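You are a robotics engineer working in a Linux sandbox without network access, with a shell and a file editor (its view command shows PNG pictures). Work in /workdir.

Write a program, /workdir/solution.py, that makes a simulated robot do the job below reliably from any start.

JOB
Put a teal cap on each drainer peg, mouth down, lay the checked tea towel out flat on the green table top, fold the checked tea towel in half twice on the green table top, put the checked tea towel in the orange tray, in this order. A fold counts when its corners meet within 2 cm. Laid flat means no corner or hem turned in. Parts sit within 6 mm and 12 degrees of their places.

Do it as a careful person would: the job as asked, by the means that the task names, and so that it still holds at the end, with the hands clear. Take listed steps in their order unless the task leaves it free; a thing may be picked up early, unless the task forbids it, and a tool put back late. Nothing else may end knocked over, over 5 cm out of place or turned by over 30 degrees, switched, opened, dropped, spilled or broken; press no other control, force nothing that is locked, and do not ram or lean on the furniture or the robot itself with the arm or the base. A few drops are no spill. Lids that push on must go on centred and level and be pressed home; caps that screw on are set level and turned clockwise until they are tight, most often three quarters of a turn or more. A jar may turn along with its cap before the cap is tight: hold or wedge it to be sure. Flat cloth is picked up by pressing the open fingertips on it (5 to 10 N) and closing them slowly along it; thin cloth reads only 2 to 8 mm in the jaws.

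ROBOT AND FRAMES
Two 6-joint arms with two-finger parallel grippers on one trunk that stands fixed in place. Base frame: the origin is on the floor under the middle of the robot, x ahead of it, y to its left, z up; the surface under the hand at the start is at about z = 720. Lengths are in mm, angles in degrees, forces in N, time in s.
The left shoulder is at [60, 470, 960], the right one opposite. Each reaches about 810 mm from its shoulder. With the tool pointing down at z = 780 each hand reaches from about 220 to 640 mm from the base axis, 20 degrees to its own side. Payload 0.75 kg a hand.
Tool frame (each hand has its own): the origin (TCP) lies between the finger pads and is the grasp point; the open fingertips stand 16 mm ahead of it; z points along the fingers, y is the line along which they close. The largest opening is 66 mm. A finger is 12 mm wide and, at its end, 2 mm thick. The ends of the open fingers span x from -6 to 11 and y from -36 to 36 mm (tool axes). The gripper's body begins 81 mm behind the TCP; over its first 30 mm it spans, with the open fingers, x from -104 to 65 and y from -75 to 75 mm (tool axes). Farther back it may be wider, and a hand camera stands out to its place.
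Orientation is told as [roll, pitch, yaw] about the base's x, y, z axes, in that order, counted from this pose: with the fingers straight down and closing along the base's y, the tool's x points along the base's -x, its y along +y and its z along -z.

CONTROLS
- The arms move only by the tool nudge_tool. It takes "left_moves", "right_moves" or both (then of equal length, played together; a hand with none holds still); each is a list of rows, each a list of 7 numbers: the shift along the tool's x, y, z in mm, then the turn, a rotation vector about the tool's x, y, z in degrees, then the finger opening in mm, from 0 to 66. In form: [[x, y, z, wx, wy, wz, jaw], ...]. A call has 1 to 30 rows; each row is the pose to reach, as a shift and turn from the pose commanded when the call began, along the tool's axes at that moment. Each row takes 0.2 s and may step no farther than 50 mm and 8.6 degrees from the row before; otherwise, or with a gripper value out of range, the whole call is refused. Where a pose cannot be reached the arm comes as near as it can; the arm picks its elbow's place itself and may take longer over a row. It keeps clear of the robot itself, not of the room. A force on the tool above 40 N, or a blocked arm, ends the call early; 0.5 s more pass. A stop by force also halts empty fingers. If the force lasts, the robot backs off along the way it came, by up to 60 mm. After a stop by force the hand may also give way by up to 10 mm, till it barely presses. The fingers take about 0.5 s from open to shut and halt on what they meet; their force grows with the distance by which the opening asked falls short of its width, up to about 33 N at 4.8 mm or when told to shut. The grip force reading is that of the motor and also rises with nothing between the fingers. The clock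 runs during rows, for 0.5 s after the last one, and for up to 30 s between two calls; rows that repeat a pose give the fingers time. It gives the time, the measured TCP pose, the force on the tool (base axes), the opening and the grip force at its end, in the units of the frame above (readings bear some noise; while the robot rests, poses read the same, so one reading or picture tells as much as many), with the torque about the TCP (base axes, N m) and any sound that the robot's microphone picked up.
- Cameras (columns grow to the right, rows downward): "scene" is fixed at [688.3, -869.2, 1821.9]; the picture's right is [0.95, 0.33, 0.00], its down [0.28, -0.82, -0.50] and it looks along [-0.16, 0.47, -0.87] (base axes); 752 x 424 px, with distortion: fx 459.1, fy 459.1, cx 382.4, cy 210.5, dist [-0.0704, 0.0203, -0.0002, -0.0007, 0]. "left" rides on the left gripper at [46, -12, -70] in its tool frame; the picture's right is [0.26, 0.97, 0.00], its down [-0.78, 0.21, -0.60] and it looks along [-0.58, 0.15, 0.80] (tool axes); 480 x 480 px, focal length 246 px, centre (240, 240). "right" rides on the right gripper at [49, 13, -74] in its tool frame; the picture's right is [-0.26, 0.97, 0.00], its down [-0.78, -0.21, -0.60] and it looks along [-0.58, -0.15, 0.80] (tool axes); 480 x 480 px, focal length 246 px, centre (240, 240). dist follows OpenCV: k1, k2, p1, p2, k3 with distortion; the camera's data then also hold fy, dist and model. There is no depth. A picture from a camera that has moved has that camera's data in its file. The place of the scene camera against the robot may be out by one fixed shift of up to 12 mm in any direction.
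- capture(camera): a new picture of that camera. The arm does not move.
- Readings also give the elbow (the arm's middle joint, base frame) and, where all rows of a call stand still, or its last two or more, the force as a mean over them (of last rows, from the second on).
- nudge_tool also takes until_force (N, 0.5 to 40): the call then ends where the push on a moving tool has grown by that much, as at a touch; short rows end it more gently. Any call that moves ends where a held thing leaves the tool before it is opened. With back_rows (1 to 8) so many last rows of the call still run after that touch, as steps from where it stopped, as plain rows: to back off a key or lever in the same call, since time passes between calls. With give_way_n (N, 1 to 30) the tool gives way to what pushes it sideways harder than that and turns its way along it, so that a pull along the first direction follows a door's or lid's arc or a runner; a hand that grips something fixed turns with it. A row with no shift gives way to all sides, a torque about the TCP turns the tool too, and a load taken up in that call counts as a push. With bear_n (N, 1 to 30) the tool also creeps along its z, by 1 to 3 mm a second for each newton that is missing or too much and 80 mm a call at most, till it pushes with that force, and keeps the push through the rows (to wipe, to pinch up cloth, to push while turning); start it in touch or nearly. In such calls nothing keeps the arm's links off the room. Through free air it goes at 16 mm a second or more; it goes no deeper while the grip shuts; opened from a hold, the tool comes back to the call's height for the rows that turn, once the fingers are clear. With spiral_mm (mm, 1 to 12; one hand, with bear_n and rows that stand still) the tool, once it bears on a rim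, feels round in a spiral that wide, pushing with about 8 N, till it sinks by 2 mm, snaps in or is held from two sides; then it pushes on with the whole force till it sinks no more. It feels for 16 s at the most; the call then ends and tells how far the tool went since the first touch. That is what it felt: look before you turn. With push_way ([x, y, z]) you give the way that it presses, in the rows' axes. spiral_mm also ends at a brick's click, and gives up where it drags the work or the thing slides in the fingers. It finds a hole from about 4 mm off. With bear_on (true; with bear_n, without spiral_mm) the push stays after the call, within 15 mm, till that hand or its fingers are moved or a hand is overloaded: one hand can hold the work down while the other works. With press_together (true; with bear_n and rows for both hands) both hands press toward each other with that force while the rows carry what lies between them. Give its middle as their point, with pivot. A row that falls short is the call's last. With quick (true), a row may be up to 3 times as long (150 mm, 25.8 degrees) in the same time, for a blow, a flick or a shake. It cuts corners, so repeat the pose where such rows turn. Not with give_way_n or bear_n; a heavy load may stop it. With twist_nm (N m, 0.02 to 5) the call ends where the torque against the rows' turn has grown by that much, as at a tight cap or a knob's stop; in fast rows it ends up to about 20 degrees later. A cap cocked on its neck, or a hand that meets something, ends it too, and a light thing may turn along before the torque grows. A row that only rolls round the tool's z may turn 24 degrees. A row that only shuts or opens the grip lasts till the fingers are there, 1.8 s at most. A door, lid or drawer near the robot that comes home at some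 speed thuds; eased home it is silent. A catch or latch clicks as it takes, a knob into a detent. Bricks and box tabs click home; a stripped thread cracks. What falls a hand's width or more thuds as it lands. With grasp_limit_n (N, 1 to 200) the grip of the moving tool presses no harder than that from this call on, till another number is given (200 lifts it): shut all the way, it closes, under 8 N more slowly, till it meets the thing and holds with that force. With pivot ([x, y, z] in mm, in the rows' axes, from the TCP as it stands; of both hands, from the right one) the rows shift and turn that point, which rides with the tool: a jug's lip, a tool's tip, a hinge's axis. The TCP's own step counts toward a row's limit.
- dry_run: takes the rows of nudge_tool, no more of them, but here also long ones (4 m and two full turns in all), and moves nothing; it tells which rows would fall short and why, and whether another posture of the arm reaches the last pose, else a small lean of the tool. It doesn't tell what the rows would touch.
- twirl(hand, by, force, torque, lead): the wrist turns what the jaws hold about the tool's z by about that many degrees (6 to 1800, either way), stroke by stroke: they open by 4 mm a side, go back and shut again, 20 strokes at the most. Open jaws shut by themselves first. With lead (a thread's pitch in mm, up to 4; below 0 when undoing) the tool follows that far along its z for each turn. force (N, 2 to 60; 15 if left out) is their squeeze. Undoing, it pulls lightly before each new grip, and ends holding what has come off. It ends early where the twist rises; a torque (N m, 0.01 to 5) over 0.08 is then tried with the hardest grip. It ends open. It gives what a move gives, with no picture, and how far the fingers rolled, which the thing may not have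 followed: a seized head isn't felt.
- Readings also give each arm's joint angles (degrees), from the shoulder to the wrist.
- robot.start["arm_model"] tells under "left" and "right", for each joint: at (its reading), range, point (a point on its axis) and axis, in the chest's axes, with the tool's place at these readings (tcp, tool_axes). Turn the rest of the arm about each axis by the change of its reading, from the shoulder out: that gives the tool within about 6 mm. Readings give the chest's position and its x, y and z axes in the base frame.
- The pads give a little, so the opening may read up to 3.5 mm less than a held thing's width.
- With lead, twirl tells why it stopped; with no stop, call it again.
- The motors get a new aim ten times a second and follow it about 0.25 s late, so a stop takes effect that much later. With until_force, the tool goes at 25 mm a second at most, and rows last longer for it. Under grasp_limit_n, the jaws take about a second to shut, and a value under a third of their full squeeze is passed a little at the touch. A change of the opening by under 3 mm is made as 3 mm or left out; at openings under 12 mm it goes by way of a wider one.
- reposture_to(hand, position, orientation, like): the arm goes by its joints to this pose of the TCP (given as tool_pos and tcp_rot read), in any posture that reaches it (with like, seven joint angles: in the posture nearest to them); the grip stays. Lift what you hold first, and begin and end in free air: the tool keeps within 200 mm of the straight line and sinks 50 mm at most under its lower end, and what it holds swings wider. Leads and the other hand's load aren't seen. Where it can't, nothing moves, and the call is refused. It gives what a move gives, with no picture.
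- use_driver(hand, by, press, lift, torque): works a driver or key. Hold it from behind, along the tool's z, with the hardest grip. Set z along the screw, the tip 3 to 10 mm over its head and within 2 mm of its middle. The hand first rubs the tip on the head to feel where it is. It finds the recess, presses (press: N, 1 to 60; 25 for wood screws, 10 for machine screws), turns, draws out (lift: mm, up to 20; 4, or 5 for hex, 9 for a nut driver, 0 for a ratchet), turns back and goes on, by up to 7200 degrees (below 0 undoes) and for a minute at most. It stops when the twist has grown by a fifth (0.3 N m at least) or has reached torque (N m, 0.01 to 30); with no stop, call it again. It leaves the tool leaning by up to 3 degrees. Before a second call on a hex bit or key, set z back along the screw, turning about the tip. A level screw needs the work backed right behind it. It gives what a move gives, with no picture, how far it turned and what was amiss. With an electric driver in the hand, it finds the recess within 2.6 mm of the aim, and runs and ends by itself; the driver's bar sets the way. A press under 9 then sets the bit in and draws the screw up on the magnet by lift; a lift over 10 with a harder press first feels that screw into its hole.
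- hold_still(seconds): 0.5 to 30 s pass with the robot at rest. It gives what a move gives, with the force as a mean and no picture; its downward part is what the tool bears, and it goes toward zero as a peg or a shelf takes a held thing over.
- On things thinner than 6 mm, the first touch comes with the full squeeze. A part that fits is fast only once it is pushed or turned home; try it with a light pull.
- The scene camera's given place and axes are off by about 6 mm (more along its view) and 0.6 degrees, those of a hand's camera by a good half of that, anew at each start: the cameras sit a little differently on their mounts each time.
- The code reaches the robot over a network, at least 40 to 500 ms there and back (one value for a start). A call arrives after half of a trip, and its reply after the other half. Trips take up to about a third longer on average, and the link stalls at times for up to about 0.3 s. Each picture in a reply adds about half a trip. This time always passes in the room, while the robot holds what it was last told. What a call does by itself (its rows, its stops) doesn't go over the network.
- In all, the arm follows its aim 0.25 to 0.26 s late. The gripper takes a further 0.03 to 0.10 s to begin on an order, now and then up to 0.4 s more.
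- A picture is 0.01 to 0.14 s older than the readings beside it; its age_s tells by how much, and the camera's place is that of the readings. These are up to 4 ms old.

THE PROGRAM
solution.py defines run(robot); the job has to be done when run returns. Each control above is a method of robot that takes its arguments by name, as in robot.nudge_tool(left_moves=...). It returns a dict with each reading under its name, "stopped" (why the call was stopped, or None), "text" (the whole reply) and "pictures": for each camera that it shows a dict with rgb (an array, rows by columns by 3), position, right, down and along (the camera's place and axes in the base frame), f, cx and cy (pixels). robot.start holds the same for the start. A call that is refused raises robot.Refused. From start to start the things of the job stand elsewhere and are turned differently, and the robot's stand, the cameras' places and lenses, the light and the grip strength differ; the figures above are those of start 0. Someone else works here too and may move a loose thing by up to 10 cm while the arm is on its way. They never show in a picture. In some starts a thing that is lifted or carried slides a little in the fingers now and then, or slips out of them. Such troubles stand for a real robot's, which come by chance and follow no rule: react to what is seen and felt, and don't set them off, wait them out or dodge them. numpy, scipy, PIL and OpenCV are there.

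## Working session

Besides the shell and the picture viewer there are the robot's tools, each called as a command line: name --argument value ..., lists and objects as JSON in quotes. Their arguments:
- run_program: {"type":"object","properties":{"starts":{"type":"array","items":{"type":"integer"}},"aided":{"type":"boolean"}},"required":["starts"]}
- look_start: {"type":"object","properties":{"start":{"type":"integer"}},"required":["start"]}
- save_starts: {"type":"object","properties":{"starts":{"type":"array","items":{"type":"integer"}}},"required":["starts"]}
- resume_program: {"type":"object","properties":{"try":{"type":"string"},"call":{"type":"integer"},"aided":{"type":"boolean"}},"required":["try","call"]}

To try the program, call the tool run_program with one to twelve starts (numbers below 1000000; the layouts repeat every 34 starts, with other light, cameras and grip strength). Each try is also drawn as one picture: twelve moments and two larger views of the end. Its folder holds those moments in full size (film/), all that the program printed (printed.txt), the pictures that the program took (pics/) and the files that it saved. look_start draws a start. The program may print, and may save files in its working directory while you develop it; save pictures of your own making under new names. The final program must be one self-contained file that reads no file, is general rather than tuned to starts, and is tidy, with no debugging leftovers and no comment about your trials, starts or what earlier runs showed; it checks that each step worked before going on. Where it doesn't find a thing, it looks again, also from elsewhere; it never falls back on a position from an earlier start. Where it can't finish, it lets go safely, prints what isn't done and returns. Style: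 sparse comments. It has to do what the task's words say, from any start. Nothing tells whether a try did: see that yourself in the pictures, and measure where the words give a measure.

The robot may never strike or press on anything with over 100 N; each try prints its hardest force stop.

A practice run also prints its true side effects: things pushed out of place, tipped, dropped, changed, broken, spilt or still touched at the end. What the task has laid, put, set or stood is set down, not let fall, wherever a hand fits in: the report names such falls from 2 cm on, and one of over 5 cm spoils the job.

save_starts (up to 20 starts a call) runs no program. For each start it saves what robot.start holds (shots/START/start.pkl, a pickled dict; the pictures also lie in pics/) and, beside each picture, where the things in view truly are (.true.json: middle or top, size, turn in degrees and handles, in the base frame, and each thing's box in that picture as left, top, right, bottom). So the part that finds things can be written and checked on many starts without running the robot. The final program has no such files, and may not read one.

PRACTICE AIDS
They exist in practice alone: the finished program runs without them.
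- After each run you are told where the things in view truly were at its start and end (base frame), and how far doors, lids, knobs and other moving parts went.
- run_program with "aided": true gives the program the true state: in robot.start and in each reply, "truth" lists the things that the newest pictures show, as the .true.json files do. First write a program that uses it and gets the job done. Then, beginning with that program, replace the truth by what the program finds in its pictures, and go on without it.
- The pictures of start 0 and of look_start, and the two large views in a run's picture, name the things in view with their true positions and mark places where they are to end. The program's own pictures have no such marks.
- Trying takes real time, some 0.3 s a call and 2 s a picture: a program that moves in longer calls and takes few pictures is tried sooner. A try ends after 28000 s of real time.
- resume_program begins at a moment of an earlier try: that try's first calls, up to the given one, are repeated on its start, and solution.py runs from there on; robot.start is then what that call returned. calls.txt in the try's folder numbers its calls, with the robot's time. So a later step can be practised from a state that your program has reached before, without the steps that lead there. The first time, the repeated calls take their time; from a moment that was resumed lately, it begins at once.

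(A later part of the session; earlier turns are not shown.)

```bash
cd /workdir && cat dev/core.py
```

```text
"""Caps onto the drainer pegs, then the tea towel: laid flat, folded twice, put in the tray."""
import itertools

import cv2
import numpy as np
from scipy.ndimage import binary_fill_holes, distance_transform_edt, map_coordinates
from scipy.optimize import least_squares, minimize
from scipy.spatial.transform import Rotation

SIDES = ('left', 'right')
UP = np.array([0., 0., 1.])
TABLE_Z = 720.
TABLE_SIZE = (580., 1180.)
BOARD_Z = 728.
BOARD_SIZE = (170., 300.)
TRAY_Z, TRAY_RIM = 724., 750.
TRAY_SIZE = (300., 230.)
TIP = np.array([3.7, 0., 16.])
DEADBAND = np.array([.27, .35, .42, .15, .1, .25])
STIFFNESS = np.array([60., 265., 227., 15., 37., 15.])


class Trouble(Exception):
    pass


# ---------------------------------------------------------------- geometry

def norm(v):
    return np.linalg.norm(v, axis=-1)


def unit(v):
    v = np.asarray(v, float)
    return v / np.maximum(norm(v), 1e-9)[..., None]


def heading(deg):
    return np.array([np.cos(np.radians(deg)), np.sin(np.radians(deg))])


def bearing(v):
    return np.degrees(np.arctan2(v[1], v[0]))


def wrap(deg, period=360):
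    return (deg + period / 2) % period - period / 2


def across(v):
    return np.stack([-v[..., 1], v[..., 0]], -1)


def at_height(xy, z):
    xy = np.asarray(xy, float)[..., :2]
    return np.concatenate([xy, np.broadcast_to(z, xy.shape[:-1])[..., None]], -1)


def turn(rotvec):
    return cv2.Rodrigues(np.radians(np.asarray(rotvec, float)))[0]


def rotvec(R):
    return Rotation.from_matrix(R).as_rotvec(degrees=True)


def frame(p=(0, 0, 0), R=np.eye(3)):
    T = np.eye(4)
    T[:3, :3], T[:3, 3] = R, p
    return T


def nudged(x):
    return frame(x[:3], turn(x[3:6]))


def apply(T, points):
    return np.asarray(points, float) @ T[:3, :3].T + T[:3, 3]


def shifted(T, by):
    return frame(T[:3, 3] + by, T[:3, :3])


def pose(p, yaw=0., lean=0., roll=0.):
    """Fingertip pose: the camera faces along yaw, and the fingers lean that way from the vertical."""
    return frame(p, turn([0, 0, yaw]) @ turn([0, -lean, 0]) @ turn([roll, 0, 0]) @ np.diag([-1., 1., -1.]))


def blend(A, B, t):
    R = turn(t * rotvec(B[:3, :3] @ A[:3, :3].T)) @ A[:3, :3]
    return frame(A[:3, 3] + t * (B[:3, 3] - A[:3, 3]), R)


def rectangle(place, size):
    u = heading(place[2])
    signs = np.array([[-1, -1], [1, -1], [1, 1], [-1, 1]])
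    return np.array(place[:2]) + (signs * size / 2) @ np.array([u, across(u)])


def depth_inside(points, corners):
    """How far points lie within a convex, counter-clockwise polygon (below 0: outside)."""
    inward = across(unit(np.roll(corners, -1, 0) - corners))
    return ((np.asarray(points)[..., None, :2] - corners) * inward).sum(-1).min(-1)


def sample(image, uv, outside=0.):
    return map_coordinates(image, [uv[..., 1], uv[..., 0]], order=1, cval=outside)


def disc(radius):
    return cv2.getStructuringElement(cv2.MORPH_ELLIPSE, (2 * radius + 1,) * 2)


def morph(mask, op, radius):
    return cv2.morphologyEx(mask.astype(np.uint8), op, disc(radius)) > 0


def blobs(mask, least):
    count, labels, stats, _ = cv2.connectedComponentsWithStats(mask.astype(np.uint8), connectivity=4)
    order = sorted(range(1, count), key=lambda i: -stats[i, 4])
    return [labels == i for i in order if stats[i, 4] >= least]


def pixels(mask):
    return np.argwhere(mask)[:, ::-1].astype(float)


# ---------------------------------------------------------------- arms

class Arm:
    """Joint model of one arm, with the offsets that lie between its readings and the truth."""
    JOINTS = [0, 1, 3, 4, 5, 6]

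    def __init__(self, side, start):
        model = start['arm_model'][side]
        chest = np.array(start['chest position'])
        self.side = side
        self.rest = np.array(model['at'])[self.JOINTS]
        self.limits = np.array(model['range'])[self.JOINTS]
        self.axes = unit(np.array(model['axis'])[self.JOINTS])
        self.points = np.array(model['point'])[self.JOINTS] + chest
        self.tool = frame(model['tcp'] + chest, Rotation.from_matrix(np.array(model['tool_axes']).T).as_matrix())
        self.shoulder = self.points[1]
        self.error = np.zeros(15)
        self.mount_error = np.zeros(6)
        self.mount = None
        self.jaw = 66.
        self.q = self.rest
        self.read(start)
        self.aim = self.q.copy()
        self.goal = self.tip()

    def chain(self, q):
        T, axes, points = np.eye(4), [], []
        for axis, point, angle in zip(self.axes, self.points, q - self.rest):
            axes.append(T[:3, :3] @ axis)
            points.append(apply(T, point))
            R = turn(axis * angle)
            T = T @ frame(point - R @ point, R)
        return T @ self.tool, np.array(axes), np.array(points)

    def true_tool(self, q, error=None):
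        error = self.error if error is None else error
        offsets = error[:6].copy()
        if error[12:].any():
            T, _, points = self.chain(q)
            outward = unit((points[4] - self.shoulder)[:2])
            offsets[[1, 2, 4]] += error[12:] * ((T[:2, 3] - points[[1, 2, 4], :2]) @ outward) / 300
        R = turn(error[9:12])
        return frame(self.shoulder - R @ self.shoulder + error[6:9], R) @ self.chain(q + offsets)[0]

    def tip(self, q=None):
        return self.true_tool(self.q if q is None else q) @ frame(TIP)

    def bulk(self):
        """Convex lumps that together cover the arm."""
        tool, points = self.true_tool(self.q), self.chain(self.q)[2]
        spine = np.r_[points[[1, 2, 4]], [apply(tool, [0, 0, -130])]]
        cube = np.array(list(itertools.product((-1, 1), repeat=3)))
        lumps = [bead + 42 * cube for a, b in zip(spine, spine[1:]) for bead in np.linspace(a, b, 5)]
        lumps.append(apply(tool, cube * [90, 78, 45] + [-20, 0, -120]))
        return lumps + [apply(tool, finger_points(FINGER_HULL, sign, self.width)) for sign in (-1, 1)]

    def solve(self, goal, q, as_read=False):
        """Joint readings, found from q on, that bring the fingertips to the goal; None if there are none."""
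        for _ in range(40):
            tool, axes, points = self.chain(q if as_read else q + self.error[:6])
            T = tool if as_read else self.tip(q)
            miss = np.r_[goal[:3, 3] - T[:3, 3], 200 * np.radians(rotvec(goal[:3, :3] @ T[:3, :3].T))]
            if norm(miss) < .05:
                inside = (q > self.limits[:, 0] + 2) & (q < self.limits[:, 1] - 2)
                return q if as_read or (inside.all() and q[2] > 10) else None
            J = np.r_[np.cross(axes, T[:3, 3] - points).T, 200 * axes.T]
            step = np.degrees(np.linalg.solve(J.T @ J + 4 * np.eye(6), J.T @ miss))
            q = q + step * min(1, 20 / np.abs(step).max())
        return None

    def eased(self, T, axis=None):
        """Leans the fingers away from the shoulder, about the axis if one is given, as far as the reach asks."""
        about = np.cross(unit(at_height(T[:3, 3] - self.shoulder, 0)), UP)
        if axis is not None:
            about = axis * np.sign(axis @ about)
        for tilt in range(41):
            R = turn(about * tilt) @ T[:3, :3]
            if norm(T[:3, 3] - 216 * R[:, 2] - self.shoulder) < 570:
                break
        return frame(T[:3, 3], R)

    def read(self, reply):
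        name = self.side + '_'
        angles = np.array(reply[name + 'joint angles'])[self.JOINTS]
        T = self.chain(angles)[0]
        T[:3, 3] = reply[name + 'tool_pos']
        fine = self.solve(T, angles, as_read=True)
        self.q = angles if fine is None or np.abs(fine - angles).max() > .3 else fine
        self.width = reply[name + 'width']
        self.force = np.array(reply.get(name + 'mean force', reply[name + 'ft_force']))

    def joint_path(self, poses):
        q, path = self.q, []
        for T in poses:
            q = self.solve(T, q)
            if q is None:
                raise Trouble('the %s hand cannot reach %s' % (self.side, T[:3, 3].round()))
            path.append(q)

    def aims(self, path):
        """Commands that lead each joint by what its friction holds it back."""
        lead, last, aims = np.clip(self.aim - self.q, -DEADBAND, DEADBAND), self.q, []
        for q in path:
            moving = np.abs(q - last) > DEADBAND / 3
            lead = np.where(moving, np.sign(q - last) * DEADBAND, lead)
            last = np.where(moving, q, last)
            aims.append(q + lead)
        return aims

    def strain(self, q, force):
        """By how much the commands must lead the joints for the fingertips to push with that force."""
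        tool, axes, points = self.chain(q)
        return np.degrees(np.cross(axes, apply(tool, TIP) - points) @ force / 1000 / STIFFNESS)

    def rows(self, aims, jaws):
        back = np.linalg.inv(self.chain(self.aim)[0])
        steps = [back @ self.chain(q)[0] for q in aims]
        return [[*map(float, T[:3, 3]), *map(float, rotvec(T[:3, :3])), float(jaw)] for T, jaw in zip(steps, jaws)]


class Hands:
    """Moves one or both hands; poses are those of the point between the fingertips."""

    def __init__(self, robot):
        self.robot = robot
        self.arms = {side: Arm(side, robot.start) for side in SIDES}

    def __getitem__(self, side):
        return self.arms[side]

    def send(self, aims, jaws=None, free=True, **options):
        jaws = {s: (jaws or {}).get(s, [self[s].jaw] * len(aims[s])) for s in aims}
        reply = self.robot.nudge_tool(**{s + '_moves': self[s].rows(aims[s], jaws[s]) for s in aims}, **options)
        for side, arm in self.arms.items():
            before = arm.q
            arm.read(reply)
            if side in aims:
                arm.jaw = jaws[side][-1]
                arm.aim = arm.q.copy() if reply['stopped'] else aims[side][-1]
                if free:
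                    lead = np.clip(arm.aim - arm.q, -2 * DEADBAND, 2 * DEADBAND)
                    arm.aim = arm.q + np.where(np.abs(arm.q - before) > .2, (lead + np.sign(lead) * DEADBAND) / 2, lead)
        return reply

    def follow(self, paths, step=30., jaws=None, settle=0.):
        """Runs the hands together through their lists of poses, easing in and out."""
        keys = {s: [self[s].tip()] + list(path) for s, path in paths.items()}
        legs = [max(max(norm(k[i + 1][:3, 3] - k[i][:3, 3]) / step,
                        norm(rotvec(k[i + 1][:3, :3] @ k[i][:3, :3].T)) / 6, 1e-3) for k in keys.values())
                for i in range(len(next(iter(keys.values()))) - 1)]
        marks = np.r_[0, np.cumsum(legs)]
        speeds = np.ones(int(np.ceil(marks[-1])) + 1)
        speeds[[0, -1]] = .5
        places = np.interp(np.cumsum(speeds) / speeds.sum() * marks[-1], marks, np.arange(len(marks)))
        aims = {}
        for side, k in keys.items():
            poses = [blend(k[min(int(t), len(legs) - 1)], k[min(int(t) + 1, len(legs))], t - min(int(t), len(legs) - 1))
                     for t in places]
            aims[side] = self[side].aims(self[side].joint_path(poses))
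        ease = int(max(norm(self[s].tip(a[0])[:3, 3] - self[s].tip(self[s].aim)[:3, 3]) for s, a in aims.items()) / 36)
        aims = {s: [*np.linspace(self[s].aim, a[0], ease + 2)[1:-1], *a] for s, a in aims.items()}
        for i in range(0, len(places) + ease, 30):
            part = {s: a[i:i + 30] for s, a in aims.items()}
            reply = self.send(part, {s: [w] * len(part[s]) for s, w in (jaws or {}).items()})
            astray = max(norm(self[s].tip()[:3, 3] - self[s].tip(part[s][-1])[:3, 3]) for s in part)
            if reply['stopped'] or astray > 30:
                raise Trouble('a move was cut short: %s' % reply['stopped'])
        for side in keys:
            self[side].goal = keys[side][-1]
        if settle:
            self.settle(list(keys), settle)

    def move(self, side, goal, step=30., jaw=None, settle=0.):
        self.follow({side: [goal]}, step, None if jaw is None else {side: jaw}, settle)

    def settle(self, sides, within):
        for _ in range(5):
            aims = {}
            for arm in map(self.arms.get, sides):
                off = (arm.goal[:3, 3] - arm.tip()[:3, 3]) * [1, 1, .5]
                if norm(off) > within:
                    miss = arm.joint_path([shifted(arm.tip(), off)])[0] - arm.q
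                    lead = np.sign(miss) * np.maximum(np.sign(miss) * (arm.aim - arm.q), .6 * DEADBAND)
                    aims[arm.side] = [np.where(np.abs(miss) > .07, arm.q + miss + lead, arm.aim)] * 2
            if not aims:
                return
            self.send(aims)

    def press(self, goals, force):
        """Lowers the fingertips onto the goals and leaves them pressing down there."""
        aims = {}
        for side, goal in goals.items():
            arm = self[side]
            way = [blend(arm.tip(), goal, t) for t in (.3, .6, .85, 1)]
            aims[side] = arm.aims(arm.joint_path(way))
            aims[side] += [aims[side][-1] + t * arm.strain(aims[side][-1], -force * UP) for t in (.4, .8, 1, 1)]
            arm.goal = goal
        return self.send(aims, free=False)

    def drag(self, paths, force):
        aims = {s: [q + self[s].strain(q, -force * UP) for q in self[s].aims(self[s].joint_path(path + path[-1:]))]
                for s, path in paths.items()}
        for i in range(0, len(next(iter(aims.values()))), 30):
            if self.send({s: a[i:i + 30] for s, a in aims.items()}, free=False)['stopped']:
                break

    def rise(self, sides, by):
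        self.follow({s: [shifted(self[s].tip(), by * UP)] for s in sides}, 15)

    def park(self, *sides):
        self.follow({s: [pose([330, 420 if s == 'left' else -420, 900])] for s in sides}, 40, {s: 66 for s in sides})

    def set_jaws(self, widths, rows=1, free=True, **options):
        aims = {s: [self[s].aim] * (rows + 1) for s in widths}
        jaws = {s: [*np.linspace(self[s].jaw, w, rows + 1)[1:], w] for s, w in widths.items()}
        return self.send(aims, jaws, free, **options)


# ---------------------------------------------------------------- pictures

def finger_points(local, sign, width):
    return (np.array(local, float) + [0, width / 2, 0]) * [1, sign, 1]


def finger_outline(width):
    """Points on the edges of the fingers that the hand's camera sees against the room, and their directions."""
    edges = [([8.3, 3, 16], [17.1, 19, -25], np.linspace(.08, .6, 12)),
             ([-1, 0, 16], [8.3, 0, 16], np.linspace(.2, .8, 6)),
             ([-20.5, 5, -40], [-1, 0, 16], np.linspace(.1, .95, 16))]
    points, ways = [], []
    for sign, (a, b, shares) in itertools.product((-1, 1), edges):
        a, b = finger_points([a, b], sign, width)
        points += [a + t * (b - a) for t in shares]
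        ways += [-sign * unit(b - a)] * len(shares)
    return np.array(points), np.array(ways)


FINGER_HULL = [[-2, -1, 17], [9.3, -1, 17], [9.3, 4, 17], [19, 20, -25], [24, 32, -48], [22, 45, -52],
               [-29, 5, -60], [-29, 50, -60], [-25, 0, -75]]


class View:
< truncated lines 372-420 >
...e(-1, 1, 2), np.eye(3), self.dist).reshape(flat.shape)
        return at_height(flat, 1.) @ self.T[:3, :3].T

    def ground(self, uv, z=TABLE_Z):
        rays = self.rays(uv)
        return (self.T[:3, 3] + rays * ((z - self.T[2, 3]) / np.minimum(rays[..., 2:], -1e-3)))[..., :2]

    def sees(self, points):
        ahead = (np.asarray(points) - self.T[:3, 3]) @ self.T[:3, 2] > 10
        return ahead & (sample(self.hidden.astype(np.float32), self.project(points), 1.) < .01)

    def normals(self, points, ways, T=None):
        uv = self.project(points, T)
        return uv, across(unit(self.project(points + ways, T) - uv))

    def mask_fingers(self):
        T = self.arm.mount @ nudged(self.arm.mount_error)
        mask = np.zeros(self.hidden.shape, np.uint8)
        for sign in (-1, 1):
            uv = self.project(finger_points(FINGER_HULL, sign, self.width), T)
            cv2.fillConvexPoly(mask, cv2.convexHull(np.clip(uv, -9000, 9000).astype(np.int32)), 1)
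        mask[int(.86 * len(mask)):] = 1
        self.hidden = morph(mask, cv2.MORPH_DILATE, 2)

    def mask_arm(self, arm):
        mask = np.zeros(self.hidden.shape, np.uint8)
        for lump in arm.bulk():
            ahead = (lump - self.T[:3, 3]) @ self.T[:3, 2] > 15
            if ahead.sum() > 2:
                uv = np.clip(self.project(lump[ahead]), -9000, 9000)
                cv2.fillConvexPoly(mask, cv2.convexHull(uv.astype(np.int32)), 1)
        self.hidden = self.hidden | morph(mask, cv2.MORPH_DILATE, 2)


class Plan:
    """A level grid onto which pictures are projected."""

    def __init__(self, corners, margin, step):
        self.low, self.step = np.min(corners, 0)[:2] - margin, step
        axes = map(np.arange, self.low, np.max(corners, 0)[:2] + margin, (step, step))
        self.points = np.stack(np.meshgrid(*axes), -1)

    def of(self, view, image, z):
        points = at_height(self.points, z)
        uv = view.project(points).astype(np.float32)
        return cv2.remap(image.astype(np.float32), uv, None, cv2.INTER_LINEAR), view.sees(points)

    def at(self, image, xy):
        return sample(image, (xy - self.low) / self.step)

    def vote(self, views, verdict, z):
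        """The verdict (1, -1, or 0 for none) on each point, led by the view that shows it sharpest."""
        votes = 0.
        for view in views:
            value, seen = self.of(view, verdict(view), z)
            rays = at_height(self.points, z) - view.T[:3, 3]
            votes = votes + seen * value * (view.f[0] * rays[..., 2] / norm(rays) ** 2) ** 6
        return np.sign(votes) * (np.abs(votes) > 1e-6)

    def fit(self, verdicts, size):
        """Centre and angle of the rectangle of that size whose verdicts add up to most."""
        verdicts = verdicts.astype(np.float32)
        middle, steps = np.median(self.points[verdicts > 0], 0), np.arange(-420, 420, 3.)

        def best_at(angle):
            u = heading(angle)
            grid = middle + steps[None, :, None] * u + steps[:, None, None] * across(u)
            sums = cv2.boxFilter(self.at(verdicts, grid), -1, tuple(int(s / 6) * 2 + 1 for s in size), normalize=False)
            return sums.max(), *grid.reshape(-1, 2)[sums.argmax()], angle

        rough = max(map(best_at, range(-90, 90, 4)))[3]
        return np.array(max(map(best_at, rough + np.arange(-3, 3.1, .5)))[1:])


def steepest(image, uv, normals, reach):
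    """Where the image rises most along each normal, and by how much."""
    steps = np.arange(-reach - .75, reach + .76, .25)
    values = sample(image, uv[:, None] + steps[:, None] * normals[:, None], np.nan)
    rise = np.nan_to_num(values[:, 6:] - values[:, :-6], nan=-1e3)
    best = rise.argmax(1)
    inner = (best > 0) & (best < rise.shape[1] - 1) & np.isfinite(values).all(1)
    return uv + steps[best + 3][:, None] * normals, np.where(inner, rise.max(1), 0.)


# ---------------------------------------------------------------- calibration

class Rig:
    """Finds the table, the draining board and the true poses of arms and cameras from the edges they show."""
    ARM_SPREAD = [.7, .7, .7, 3, 2, 3, 4, 4, 4, .4, .4, .4, .3, .3, .3]
    MOUNT_SPREAD = [5, 5, 5, .35, .35, .35]
    SCENE_SPREAD = [10, 10, 14, .6, .6, .6, 1.]

    def __init__(self, robot, hands):
        self.robot, self.hands = robot, hands
        self.table, self.board, self.tray = np.zeros((3, 3))
        self.scene_error = np.zeros(7)
        self.views, self.finger_edges = [], {}

    def look(self, name):
        picture = self.robot.capture(camera=name)['pictures'][name]
        arm = self.hands.arms.get(name)
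        view = View(name, picture, arm)
        if arm:
            view.mount = np.linalg.inv(arm.chain(view.q)[0]) @ view.given
            if arm.mount is None:
                arm.mount = view.mount
        self.place(view)
        for other in self.hands.arms.values():
            if other is not arm and self.finger_edges:
                view.mask_arm(other)
        return view

    def place(self, view):
        view.T, view.f = self.camera(view, self.packed())
        if view.arm:
            view.mask_fingers()

    def packed(self):
        arms = [np.r_[self.hands[s].error, self.hands[s].mount_error] for s in SIDES]
        return np.r_[arms[0], arms[1], self.scene_error, self.table, self.board]

    def unpack(self, x):
        for side, part in zip(SIDES, (x[:21], x[21:42])):
            self.hands[side].error, self.hands[side].mount_error = part[:15], part[15:]
        self.scene_error, self.table, self.board = x[42:49], x[49:52], x[52:55]

    def camera(self, view, x):
        if not view.arm:
            return view.given @ nudged(x[42:48]), view.given_f * (1 + x[48] / 100)
        part = x[21 * SIDES.index(view.name):]
        return view.arm.true_tool(view.q, part[:15]) @ view.mount @ nudged(part[15:21]), view.given_f

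    @staticmethod
    def lines(x):
        """Ends of the table's and the board's edges; seen from above, the green lies on their left."""
        table = at_height(rectangle(x[49:52], TABLE_SIZE), TABLE_Z)
        board = at_height(rectangle(x[52:55], BOARD_SIZE)[::-1], BOARD_Z)
        return np.r_[table, board], np.r_[np.roll(table, -1, 0), np.roll(board, -1, 0)]

    def outline(self):
        return rectangle(self.table, TABLE_SIZE)

    def guess_table(self, view):
        felt = blobs(morph(view.green, cv2.MORPH_OPEN, 2), 400)
        if not felt:
            return False
        low, high = np.percentile(view.ground(pixels(np.any(felt, 0))), [.1, 99.9], axis=0)
        self.table = np.array([high[0] - TABLE_SIZE[0] / 2, (low[1] + high[1]) / 2, 0.])
        return abs(high[1] - low[1] - TABLE_SIZE[1]) < 90

    def guess_board(self, view):
        wood = pixels((view.wood | view.teal) & ~view.hidden)
        wood = wood[depth_inside(view.ground(wood), self.outline()) > 20].astype(int)
        mask = np.zeros(view.wood.shape, bool)
        mask[wood[:, 1], wood[:, 0]] = True
        for blob in blobs(morph(mask, cv2.MORPH_OPEN, 3), 800):
            centre, size, angle = cv2.minAreaRect(view.ground(pixels(blob), BOARD_Z).astype(np.float32))
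            if np.abs(np.sort(size) - BOARD_SIZE).max() < 45:
                self.board = np.r_[centre, wrap(angle + (0 if size[0] < size[1] else 90), 180)]
                return True
        return False

    def survey(self):
        hands = self.hands
        table = board = False
        for right in ([330, -400, 1020], [300, -560, 1000], [420, -250, 1020], [230, -330, 1050]):
            hands.follow({'left': [pose([330, 260, 980], 0, -15)], 'right': [pose(right, 0, -20)]}, 40)
            scene, above = self.look('scene'), self.look('right')
            table = table or self.guess_table(scene)
            board = table and (self.guess_board(scene) or self.guess_board(above))
            if board:
                break
        else:
            raise Trouble('the table and the draining board are not in sight')
        self.views = [scene, above, self.look('left')]
        t, b = at_height(self.table, TABLE_Z), at_height(self.board, TABLE_Z)
        for left, right in ((pose(t + [-150, 400, 150], 50), pose(b + [20, -20, 150], 60)),
                            (pose(t + [-20, 300, 120], -35, 25), pose(b + [-30, 0, 90], 0)),
                            (pose(t + [-160, 220, 140], -75, 5), pose(b + [30, 0, 150], -60)),
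                            (pose(t + [-110, 400, 170], -150, -10), pose(b + [50, 230, 130], 55, 25)),
                            (pose(t + [-140, 440, 110], -20, 0), pose(b + [130, 120, 180], 150, -10))):
            hands.follow({'left': [left], 'right': [right]}, 40)
            self.views += [self.look(side) for side in SIDES]
        self.calibrate()
        self.locate_tray(self.views)

    def locate_tray(self, views):
        plan = Plan(self.outline(), 0, 2.)
        orange = plan.vote(views, lambda view: view.orange * 1. - view.green, TRAY_RIM)
        orange[depth_inside(plan.points, self.outline()) < 20] = 0
        if (orange > 0).sum() * plan.step ** 2 < .3 * np.prod(TRAY_SIZE):
            raise Trouble('the tray is not in sight')
        self.tray = plan.fit(orange, TRAY_SIZE)

    def fit_fingers(self, side):
        views = [v for v in self.views if v.name == side]
        arm, view = self.hands[side], views[0]
        light = np.sqrt(np.mean([np.minimum(v.bright, 140) for v in views], 0))
        points, ways = finger_outline(view.width)
        _, normals = view.normals(points, ways, arm.mount)
        shifts = np.array(list(itertools.product(np.arange(-15, 15.1, 1.5), repeat=3)))
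        uv = view.project(points - (shifts @ arm.mount[:3, :3].T)[:, None], arm.mount)
        score = np.clip(sample(light, uv + 2.5 * normals) - sample(light, uv - 2.5 * normals), -2, 2).mean(1)
        arm.mount_error = np.r_[shifts[score.argmax()], 0, 0, 0]
        uv, normals = view.normals(points, ways, arm.mount @ nudged(arm.mount_error))
        self.finger_edges[side] = view, points, steepest(light ** 2, uv, normals, 4)[0], normals

    def match_roughly(self, view, gate):
        """Pairs the wooden rims of the green with the nearest edge of the model that faces the same way."""
        soft = cv2.GaussianBlur(view.green.astype(np.float32), (0, 0), 2)
        uv = pixels(view.green & ~morph(view.green, cv2.MORPH_ERODE, 1) & ~view.hidden)[::3]
        outward = -unit(np.stack([sample(cv2.Sobel(soft, -1, *d), uv) for d in ((1, 0), (0, 1))], -1))
        wood, green = view.wood.astype(np.float32), view.green.astype(np.float32)
        keep = np.max([sample(wood, uv + d * outward) for d in (2, 3, 5)], 0) > .5
        keep &= sample(green, uv - 5 * outward) > .5
        uv, outward = uv[keep], outward[keep]
        line, share, points, ways = self.edge_samples(view, 4)
        if not len(uv) or not len(line):
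            return line[:0], share[:0], uv[:0], uv[:0]
        model, normals = view.normals(points, ways)
        gaps = norm(uv[:, None] - model) + 1e4 * (outward @ normals.T < .9)
        nearest, keep = gaps.argmin(1), gaps.min(1) < gate
        nearest = nearest[keep]
        return line[nearest], share[nearest], uv[keep], normals[nearest]

    def edge_samples(self, view, spacing):
        starts, ends = self.lines(self.packed())
        counts = (norm(ends - starts) / spacing).astype(int)
        line = np.repeat(np.arange(8), counts)
        share = np.concatenate([np.linspace(.01, .99, n) for n in counts])
        points = starts[line] + share[:, None] * (ends - starts)[line]
        keep = (points - view.T[:3, 3]) @ view.T[:3, 2] > 30
        keep &= np.abs(view.project(points) - view.centre).max(1) < 1.3 * view.centre.max()
        return line[keep], share[keep], points[keep], unit(ends - starts)[line[keep]]

    def match_finely(self, view, reach):
        line, share, points, ways = self.edge_samples(view, 3)
        uv, normals = view.normals(points, ways)
        apart = np.diff(np.floor(np.cumsum(np.r_[0, norm(np.diff(uv, axis=0))]) / 6), prepend=-1) > 0
        found, rise = steepest(view.smooth[..., 0], uv, normals, reach)
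        wood, green = view.wood.astype(np.float32), view.green.astype(np.float32)
        keep = apart & (rise > 4) & view.sees(points)
        keep &= np.max([sample(wood, found + d * normals) for d in (1.5, 2.5)], 0) > .5
        keep &= np.max([sample(green, found - d * normals) for d in (4, 8, 12)], 0) > .5
        return line[keep], share[keep], found[keep], normals[keep]

    def edge_misses(self, view, match, x):
        line, share, uv, normals = match
        starts, ends = self.lines(x)
        points = starts[line] + share[:, None] * (ends - starts)[line]
        return ((view.project(points, *self.camera(view, x)) - uv) * normals).sum(1)

    def adjust(self, matches, tolerance, rounds=2):
        spread = np.r_[(self.ARM_SPREAD + self.MOUNT_SPREAD) * 2, self.SCENE_SPREAD, 1e4, 1e4, 1., 1e4, 1e4, 1e3]
        x = self.packed()

        def finger_misses(side, x):
            view, points, uv, normals = self.finger_edges[side]
            T = view.arm.mount @ nudged(x[21 * SIDES.index(side) + 15:])
            return 2 * ((view.project(points, T) - uv) * normals).sum(1)

        terms = [(lambda x, v=v, m=m: self.edge_misses(v, m, x), v.name, tolerance, .4 / max(tolerance, 1))
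                 for v, m in zip(self.views, matches) if len(m[0])]
        terms += [(lambda x, s=s: finger_misses(s, x), s, 2., 1.) for s in self.finger_edges]
        columns = {'left': range(21), 'right': range(21, 42), 'scene': range(42, 49)}
        for _ in range(rounds):
            H, g = np.diag(spread ** -2.), x / spread ** 2
            for misses, name, scale, weight in terms:
                r = misses(x)
                J = np.zeros((len(r), len(x)))
                for i in [*columns[name], *range(49, 55)]:
                    J[:, i] = (misses(x + .01 * np.eye(len(x))[i]) - r) / .01
                w = weight ** 2 / (1 + (r / scale) ** 2)
                H, g = H + J.T @ (w[:, None] * J), g + J.T @ (w * r)
            x = x - np.linalg.solve(H, g)
        self.unpack(x)
        for view in self.views:
            self.place(view)

    def calibrate(self):
        """Fits everything to the views gathered so far; gives the usual miss of their edges in pixels."""
        for side in SIDES:
            if side not in self.finger_edges and any(v.name == side for v in self.views):
                self.fit_fingers(side)
        for view in self.views:
            self.place(view)
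        for gate in (55, 40, 25, 12):
            self.adjust([self.match_roughly(v, gate) for v in self.views], gate / 4)
        for reach in (5, 3):
            matches = [self.match_finely(v, reach) for v in self.views]
            self.adjust(matches, 1.)
        for arm in self.hands.arms.values():
            arm.goal = arm.tip()
        return [np.median(np.abs(self.edge_misses(v, m, self.packed()))) if len(m[0]) > 10 else np.inf
                for v, m in zip(self.views, matches)]
```

```bash
cd /workdir && cat dev/cloth.py dev/main.py dev/traces.py
```

```text
# ---------------------------------------------------------------- towel

TOWEL = np.array([463., 316.])
CLOTH_Z = 722.


class Cloth:
    """The towel's footprint on the table."""

    def __init__(self, views, rig, z=CLOTH_Z):
        self.plan = plan = Plan(rig.outline(), 10, 1.5)
        verdicts = plan.vote(views, lambda v: v.pale * 1. - (~v.pale & (v.bright > .3 * v.felt_bright)), z)
        checks = plan.vote(views, lambda v: v.blue * 2. - 1, z) > 0
        self.known = (verdicts != 0) & (depth_inside(plan.points, rig.outline()) > 0)
        self.known &= depth_inside(plan.points, rectangle(rig.board, BOARD_SIZE)) < -4
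        pale = morph(self.known & (verdicts > 0), cv2.MORPH_OPEN, 1)
        patches = [blob for blob in blobs(pale, 200) if checks[blob].mean() > .03]
        self.mask = np.zeros_like(pale)
        if patches:
            gaps = distance_transform_edt(~patches[0]) * plan.step
            self.mask = binary_fill_holes(np.any([blob for blob in patches if gaps[blob].min() < 90], 0))
        self.bare = self.known & (verdicts < 0) & ~self.mask
        self.points = plan.points[self.mask]
        self.area = len(self.points) * plan.step ** 2

    def fit(self, size):
        return self.plan.fit(self.mask * 1. - self.bare, size)

    def misfit(self, outline):
        """Area of the cloth clearly outside the outline and of the bare ground clearly inside it."""
        depth = depth_inside(self.plan.points, outline)
        return ((self.mask & (depth < -15)) | (self.bare & (depth > 15))).sum() * self.plan.step ** 2

    def change(self, earlier):
        lost = self.bare & morph(earlier.mask, cv2.MORPH_ERODE, 5)
        return lost.sum() * self.plan.step ** 2

    def corners(self, angle):
        """The outermost points along the diagonals, in the order of rectangle(); NaN where one is not in plain view."""
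        found = []
        for diagonal in rectangle(np.array([0, 0, angle]), (2, 2)):
            reach = self.points @ unit(diagonal)
            corner = self.points[reach > reach.max() - 1.5].mean(0)
            around = norm(self.plan.points - corner) < 9
            found.append(corner if self.known[around].mean() > .85 else [np.nan] * 2)
        return np.array(found)


class Towel:
    def __init__(self, hands, rig):
        self.hands, self.rig = hands, rig
        self.near = rig.outline()[:, 0].min()
        self.beside = rectangle(rig.board, BOARD_SIZE)[:, 1].max()
        self.middle = None

    def glance(self, z=CLOTH_Z):
        return Cloth([self.rig.look(name) for name in ('scene', *SIDES)], self.rig, z)

    def inspect(self, enough=lambda cloth: True):
        """Looks at the towel with both hands, from more places until the footprint is good enough."""
        views = []
        if self.middle is None:
            cloth = Cloth([self.rig.look('scene')], self.rig)
            self.middle = cloth.points.mean(0) if cloth.area else self.rig.table[:2] + [-100, 350]
        for back, apart, z, yaw in ((60, 140, 900, 0), (0, 210, 930, 40), (110, 170, 1000, -30)):
            x, y = np.clip(self.middle[0] - back, 320, 480), np.clip(self.middle[1], -40, 400)
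            spots = {'left': [x, y + apart, z], 'right': [x, min(y - apart, -60), z]}
            self.hands.follow({s: [self.hands[s].eased(pose(spots[s], yaw * k, -10))] for s, k in zip(SIDES, (-1, 1))},
                              40, {s: 66 for s in SIDES})
            views += [self.rig.look(name) for name in ('scene', *SIDES)]
            cloth = Cloth(views, self.rig)
            if cloth.area > 5000:
                self.middle = cloth.points.mean(0)
                if enough(cloth):
                    return cloth
        if cloth.area < 5000:
            raise Trouble('the towel is not in sight')
        return cloth

    def approach(self, cloth, goals, opening):
        """Brings the hands just over their goals; backs off if the towel no longer lies as it did."""
        self.hands.follow({s: [shifted(T, 80 * UP), shifted(T, 28 * UP)] for s, T in goals.items()},
                          jaws={s: opening for s in goals})
        if self.glance().change(cloth) < 1200:
            self.hands.follow({s: [shifted(T, 10 * UP)] for s, T in goals.items()}, 8, settle=1.5 if opening else 4)
            return True
        self.hands.rise(goals, 70)
        return False

    def glide(self, cloth, paths):
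        """Slides the towel under the closed fingertips."""
        starts = {s: path[0] for s, path in paths.items()}
        if self.approach(cloth, starts, 0):
            self.hands.press(starts, 4)
            self.hands.drag(paths, 4)
            self.hands.rise(paths, 70)

    def pull(self, cloth, place, goal):
        """Draws the towel toward the goal by its leading edge, as far as one hand reaches."""
        shift, u = goal - place[:2], heading(place[2])
        way = unit(shift)
        start = place[:2] + way * np.min((TOWEL / 2 - 25) / (np.abs([way @ u, way @ across(u)]) + 1e-6))
        line = start + np.linspace(0, 1, int(norm(shift) / 10) + 2)[:, None] * shift
        reach = {s: np.cumprod(norm(line - self.hands[s].shoulder[:2]) < 640).sum() for s in SIDES}
        side = max(SIDES, key=reach.get)
        if reach[side] < 2:
            raise Trouble('the towel is out of reach')
        self.hands.park(*(s for s in SIDES if s != side))
        yaw = -45 if side == 'left' else 45
        self.glide(cloth, {side: [self.hands[side].eased(pose(at_height(p, CLOTH_Z), yaw)) for p in line[:reach[side]]]})
        self.middle = place[:2] + line[reach[side] - 1] - start

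    def swivel(self, cloth, place, goal):
        """Turns the towel crosswise to the robot with two fingertips that draw it taut between them."""
        paths = {s: [] for s in SIDES}
        for t in np.linspace(0, 1, 30):
            angle = -90 + (1 - t) * wrap(place[2] + 45, 180) + (1 - t) * 45
            u, centre = heading(angle), place[:2] + t * t * (goal - place[:2])
            for side, k in zip(SIDES, (-1, 1)):
                spot = centre + k * (1 + .03 * t) * (95 * u - 110 * across(u))
                paths[side].append(self.hands[side].eased(pose(at_height(spot, CLOTH_Z), angle + 40, 0, 15 * k)))
        self.glide(cloth, paths)
        self.middle = goal

    def smooth(self, cloth, corners, i, slack):
        """Draws the side from corner i to the next one out to its length."""
        way = unit(corners[(i + 1) % 4] - corners[i])
        ends = [(corners[i], -way), (corners[(i + 1) % 4], way)]
        if i % 2:
            jobs = dict(zip(SIDES, sorted(ends, key=lambda end: -end[0][1])))
        else:
            jobs = {'left' if i else 'right': max(ends, key=lambda end: end[0][0])}
        paths = {}
        for side, (corner, outward) in jobs.items():
            spots = corner + 25 * across(way) + np.linspace(-30, slack / len(jobs) - 24, 8)[:, None] * outward
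            paths[side] = [self.hands[side].eased(pose(at_height(p, CLOTH_Z))) for p in spots]
        self.glide(cloth, paths)

    def lay_flat(self):
        goal = np.array([self.near + 200, self.beside + 260])
        for _ in range(10):
            cloth = self.inspect()
            place = cloth.fit(TOWEL)
            if abs(wrap(place[2] + 90, 180)) < 15 and norm(place[:2] - goal) < 45:
                cloth, corners = self.outline(TOWEL, cloth)
                slack = np.tile(TOWEL[::-1], 2) - norm(np.roll(corners, -1, 0) - corners)
                if slack.max() < 16:
                    return
                self.smooth(cloth, corners, slack.argmax(), slack.max())
            elif place[1] > goal[1] + 55:
                self.pull(cloth, place, np.array([max(goal[0] + 15, place[0]), goal[1] + 30]))
            else:
                self.swivel(cloth, place, goal)
        raise Trouble('the towel does not come to lie flat')

    def grip(self, side, spot, yaw, z=CLOTH_Z):
        T = pose(at_height(spot, z), yaw)
        return self.hands[side].eased(T, T[:3, 1])

    def pinch(self, grips, force):
        for _ in range(3):
            self.hands.press(grips, force)
            rows = int(max(self.hands[s].width for s in grips) / 5) + 1
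            if not self.hands.set_jaws({s: 0 for s in grips}, rows, free=False, grasp_limit_n=200)['stopped']:
                break
            for side in grips:
                self.hands[side].jaw = min(self.hands[side].width, 66)
        for side in grips:
            self.hands[side].jaw = 0
        return self.holding(grips)

    def holding(self, sides):
        return all(self.hands[s].width > 1 for s in sides)

    def unpinch(self, grips, opening):
        """Spreads the gathered cloth again and lifts the hands off it."""
        self.hands.press(grips, 4)
        self.hands.set_jaws({s: opening for s in grips}, 8, free=False)
        self.hands.rise(grips, 70)

    def drape(self, holds, end, way, length, tilt, opening, floor=TABLE_Z, clear=40):
        """Lowers the hanging cloth while moving along the way, so that it trails and lies down with its fold at the end."""
        def at(side, back, height, tilt):
            offset, yaw = holds[side]
            R = turn(at_height(across(way), 0) * tilt) @ pose([0, 0, 0], yaw)[:3, :3]
            return self.hands[side].eased(frame(at_height(end + offset - back * way, floor + height), R), at_height(way, 0))

        self.hands.follow({s: [at(s, length + 55, length + clear, 0)] for s in holds}, 20)
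        slope = (length + 35, length - 5, 0), (length - 35, length - 45, 0), (20, 35, tilt), (0, 14, tilt)
        self.hands.follow({s: [at(s, *spot) for spot in slope] for s in holds}, 15)
        jaws = [*np.linspace(0, opening, 9)[1:], opening]
        paths = {s: [at(s, -w / 2, 14 + w / 2 * np.sin(np.radians(tilt)), tilt) for w in jaws] for s in holds}
        self.hands.send({s: self.hands[s].aims(self.hands[s].joint_path(p)) for s, p in paths.items()},
                        {s: jaws for s in holds})
        self.hands.follow({s: [at(s, -opening / 2 - 10, 80, tilt / 2)] for s in holds}, 15)
        self.middle = end - way * length / 2

    def outline(self, size, cloth=None):
        """The footprint and its corners: near right, far right, far left, near left."""
        def plain(cloth):
            return np.isfinite(cloth.corners(wrap(cloth.fit(size)[2], 90))).all()

        if cloth is None or not plain(cloth):
            cloth = self.inspect(plain)
        place = cloth.fit(size)
        angle = wrap(place[2], 90)
        fitted = rectangle([*place[:2], angle], size if abs(place[2]) < 45 else size[::-1])
        corners = cloth.corners(angle)
        return cloth, np.where(np.isfinite(corners), corners, fitted)

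    def fold_lengthwise(self):
        """Pinches both ends of the long middle line, lifts, and lays the two hanging halves down together."""
        for _ in range(4):
            cloth, corners = self.outline(TOWEL)
            right, left = corners[:2].mean(0), corners[2:].mean(0)
            v = unit(left - right)
            grips = {'right': self.grip('right', right + 22 * v, bearing(v)),
                     'left': self.grip('left', left - 22 * v, bearing(v) - 180)}
            if not self.approach(cloth, grips, 44):
                continue
            if not self.pinch(grips, 7):
                self.unpinch(grips, 44)
                continue
            self.hands.follow({s: [shifted(T, 190 * UP)] for s, T in grips.items()}, 15)
            half = np.array([0, norm(left - right) / 2 - 20.5])
            self.drape({'left': (half, -90), 'right': (-half, 90)}, np.array([330., self.beside + 300]), heading(180), 150, 25, 44)
            return
        raise Trouble('the towel cannot be pinched')

    def fold_across(self):
        for _ in range(4):
            cloth, corners = self.outline(TOWEL * [1, .5])
            v = unit(corners[2] - corners[1])
            spot = corners[1:3].mean(0) + 72 * across(v) - 2 * v
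            grips = {'left': self.grip('left', spot, bearing(v) - 90, CLOTH_Z + 1)}
            self.hands.move('right', self.hands['right'].eased(pose([*corners[1] + [-70, -50], 860], 0, -10)), 40)
            if not self.approach(cloth, grips, 56):
                continue
            if self.pinch(grips, FORCE2()):
                self.hands.move('left', shifted(grips['left'], 55 * UP), 15)
                self.drawn = ((Cloth([self.rig.look('right')], self.rig).points - corners[1]) @ v).min(initial=99)
                if self.drawn > 15:
                    self.hands.follow({'left': [shifted(grips['left'], 262 * UP)]}, 15)
                    self.hands.park('right')
                    self.drape({'left': (np.zeros(2), 0)}, np.array([355., 15.]), heading(-90), 215, 0, 40, clear=50)
                    return
            self.unpinch(grips, 56)
        raise Trouble('both layers of the towel cannot be pinched')

    def put_in_tray(self):
        for _ in range(4):
            cloth, corners = self.outline(TOWEL / 2)
            u = unit(corners[1] - corners[0] + corners[2] - corners[3])
            spot = corners[:2].mean(0) + 20 * across(u)
            grips = {'right': self.grip('right', spot, bearing(u), CLOTH_Z + 2)}
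            self.hands.park('left')
            if not self.approach(cloth, grips, 60):
                continue
            if not self.pinch(grips, 7):
                self.unpinch(grips, 60)
                continue
            self.hands.move('right', shifted(grips['right'], 286 * UP), 15)
            way = heading(wrap(self.rig.tray[2] + 90, 180) - 90)
            self.drape({'right': (np.zeros(2), bearing(way) + 90)}, self.rig.tray[:2] + 80 * way, way, 215, 15, 30, clear=75)
            self.hands.move('right', pose([*self.rig.tray[:2] - [120, 0], 930], 0, -5), 40, 66)
            self.rig.look('right')
            return
        raise Trouble('the folded towel cannot be pinched')


# ---------------------------------------------------------------- the job

def steps(hands, rig):
    towel = Towel(hands, rig)
    return [('put the caps on the pegs', Caps(hands, rig).run),
            ('lay the towel flat', towel.lay_flat),
            ('fold the towel once', towel.fold_lengthwise),
            ('fold the towel again', towel.fold_across),
            ('put the towel in the tray', towel.put_in_tray)]


def run(robot):
    hands = Hands(robot)
    rig = Rig(robot, hands)
    rig.survey()
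    for name, step in steps(hands, rig):
        step()
    hands.park(*SIDES)
trace(Rig, 'locate_tray', lambda s, a, r: fmt(s.tray - s.table))
trace(Caps, 'take_stock', lambda s, a, r: (r[0], len(r[1]), truth_line('caps')) if len(r[0]) in (0, ) or len(r[0]) != len(r[1]) else None)
trace(Caps, 'pick', lambda s, a, r: None if r else (r, s.arm.width, truth_line('caps')))
def show_held(s, a, r):
    c = min((t for t in SPY[0].truth or [] if 'bottle' in t['name']), key=lambda t: norm(t['centre'] - s.arm.tip()[:3, 3]), default=None)
    s.heldlog = getattr(s, 'heldlog', []) + [(round(r[0, 3], 1), c and c['tilt'])]
    return None
trace(Caps, 'held', show_held)
def show_put(s, a, r):
    h, s.heldlog = getattr(s, 'heldlog', []), []
    return None if len(h) == 1 and abs(h[0][0]) < 3 and (h[0][1] or 0) < 3 and s.arm.width > 40 else str(h).replace('np.float64', '')
trace(Caps, 'put', show_put)
trace(Towel, 'inspect', snap_cloth)
trace(Cloth, 'change', lambda s, a, r: r if r > 100 else None)
trace(Towel, 'outline', lambda s, a, r: ri(r[1]))
trace(Towel, 'pinch', lambda s, a, r: [(s.hands[k].width, s.hands.pressed[k]) for k, T in a[0].items()])
old_follow = Hands.follow
def new_follow(self, paths, step=30., jaws=None, settle=0.):
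    n0 = SPY[0].n; old_follow(self, paths, step, jaws, settle)
    if step <= 8 and list(paths) == ['right'] and norm(self['right'].tip()[:2, 3] - self['right'].goal[:2, 3]) > 3:
        a = self['right']; log('      f', SPY[0].n, 'calls', SPY[0].n - n0, 'z', ri(a.goal[2, 3]), 'miss', fmt(a.tip()[:3, 3] - a.goal[:3, 3]), 'Fz', a.force[2])
Hands.follow = new_follow

def FORCE2(): return 15 if START % 2 else 22
trace(Towel, 'smooth', lambda s, a, r: (int(a[2]), ri(a[3])))
old_drape = Towel.drape
def new_drape(self, *a, **k):
    log(SPY[0].n, 'drape', [self.hands[s].width for s in a[0]], ri(getattr(self, 'drawn', 0)), truth_line('towel') if len(a[0]) == 1 and 'left' in a[0] else '')
    return old_drape(self, *a, **k)
Towel.drape = new_drape
old_press = Hands.press
def new_press(self, goals, force):
    r = old_press(self, goals, force); self.pressed = {s: ri(self[s].tip()[:3, 3] - T[:3, 3]) + [round(self[s].force[2])] for s, T in goals.items()}; return r
Hands.press = new_press
```

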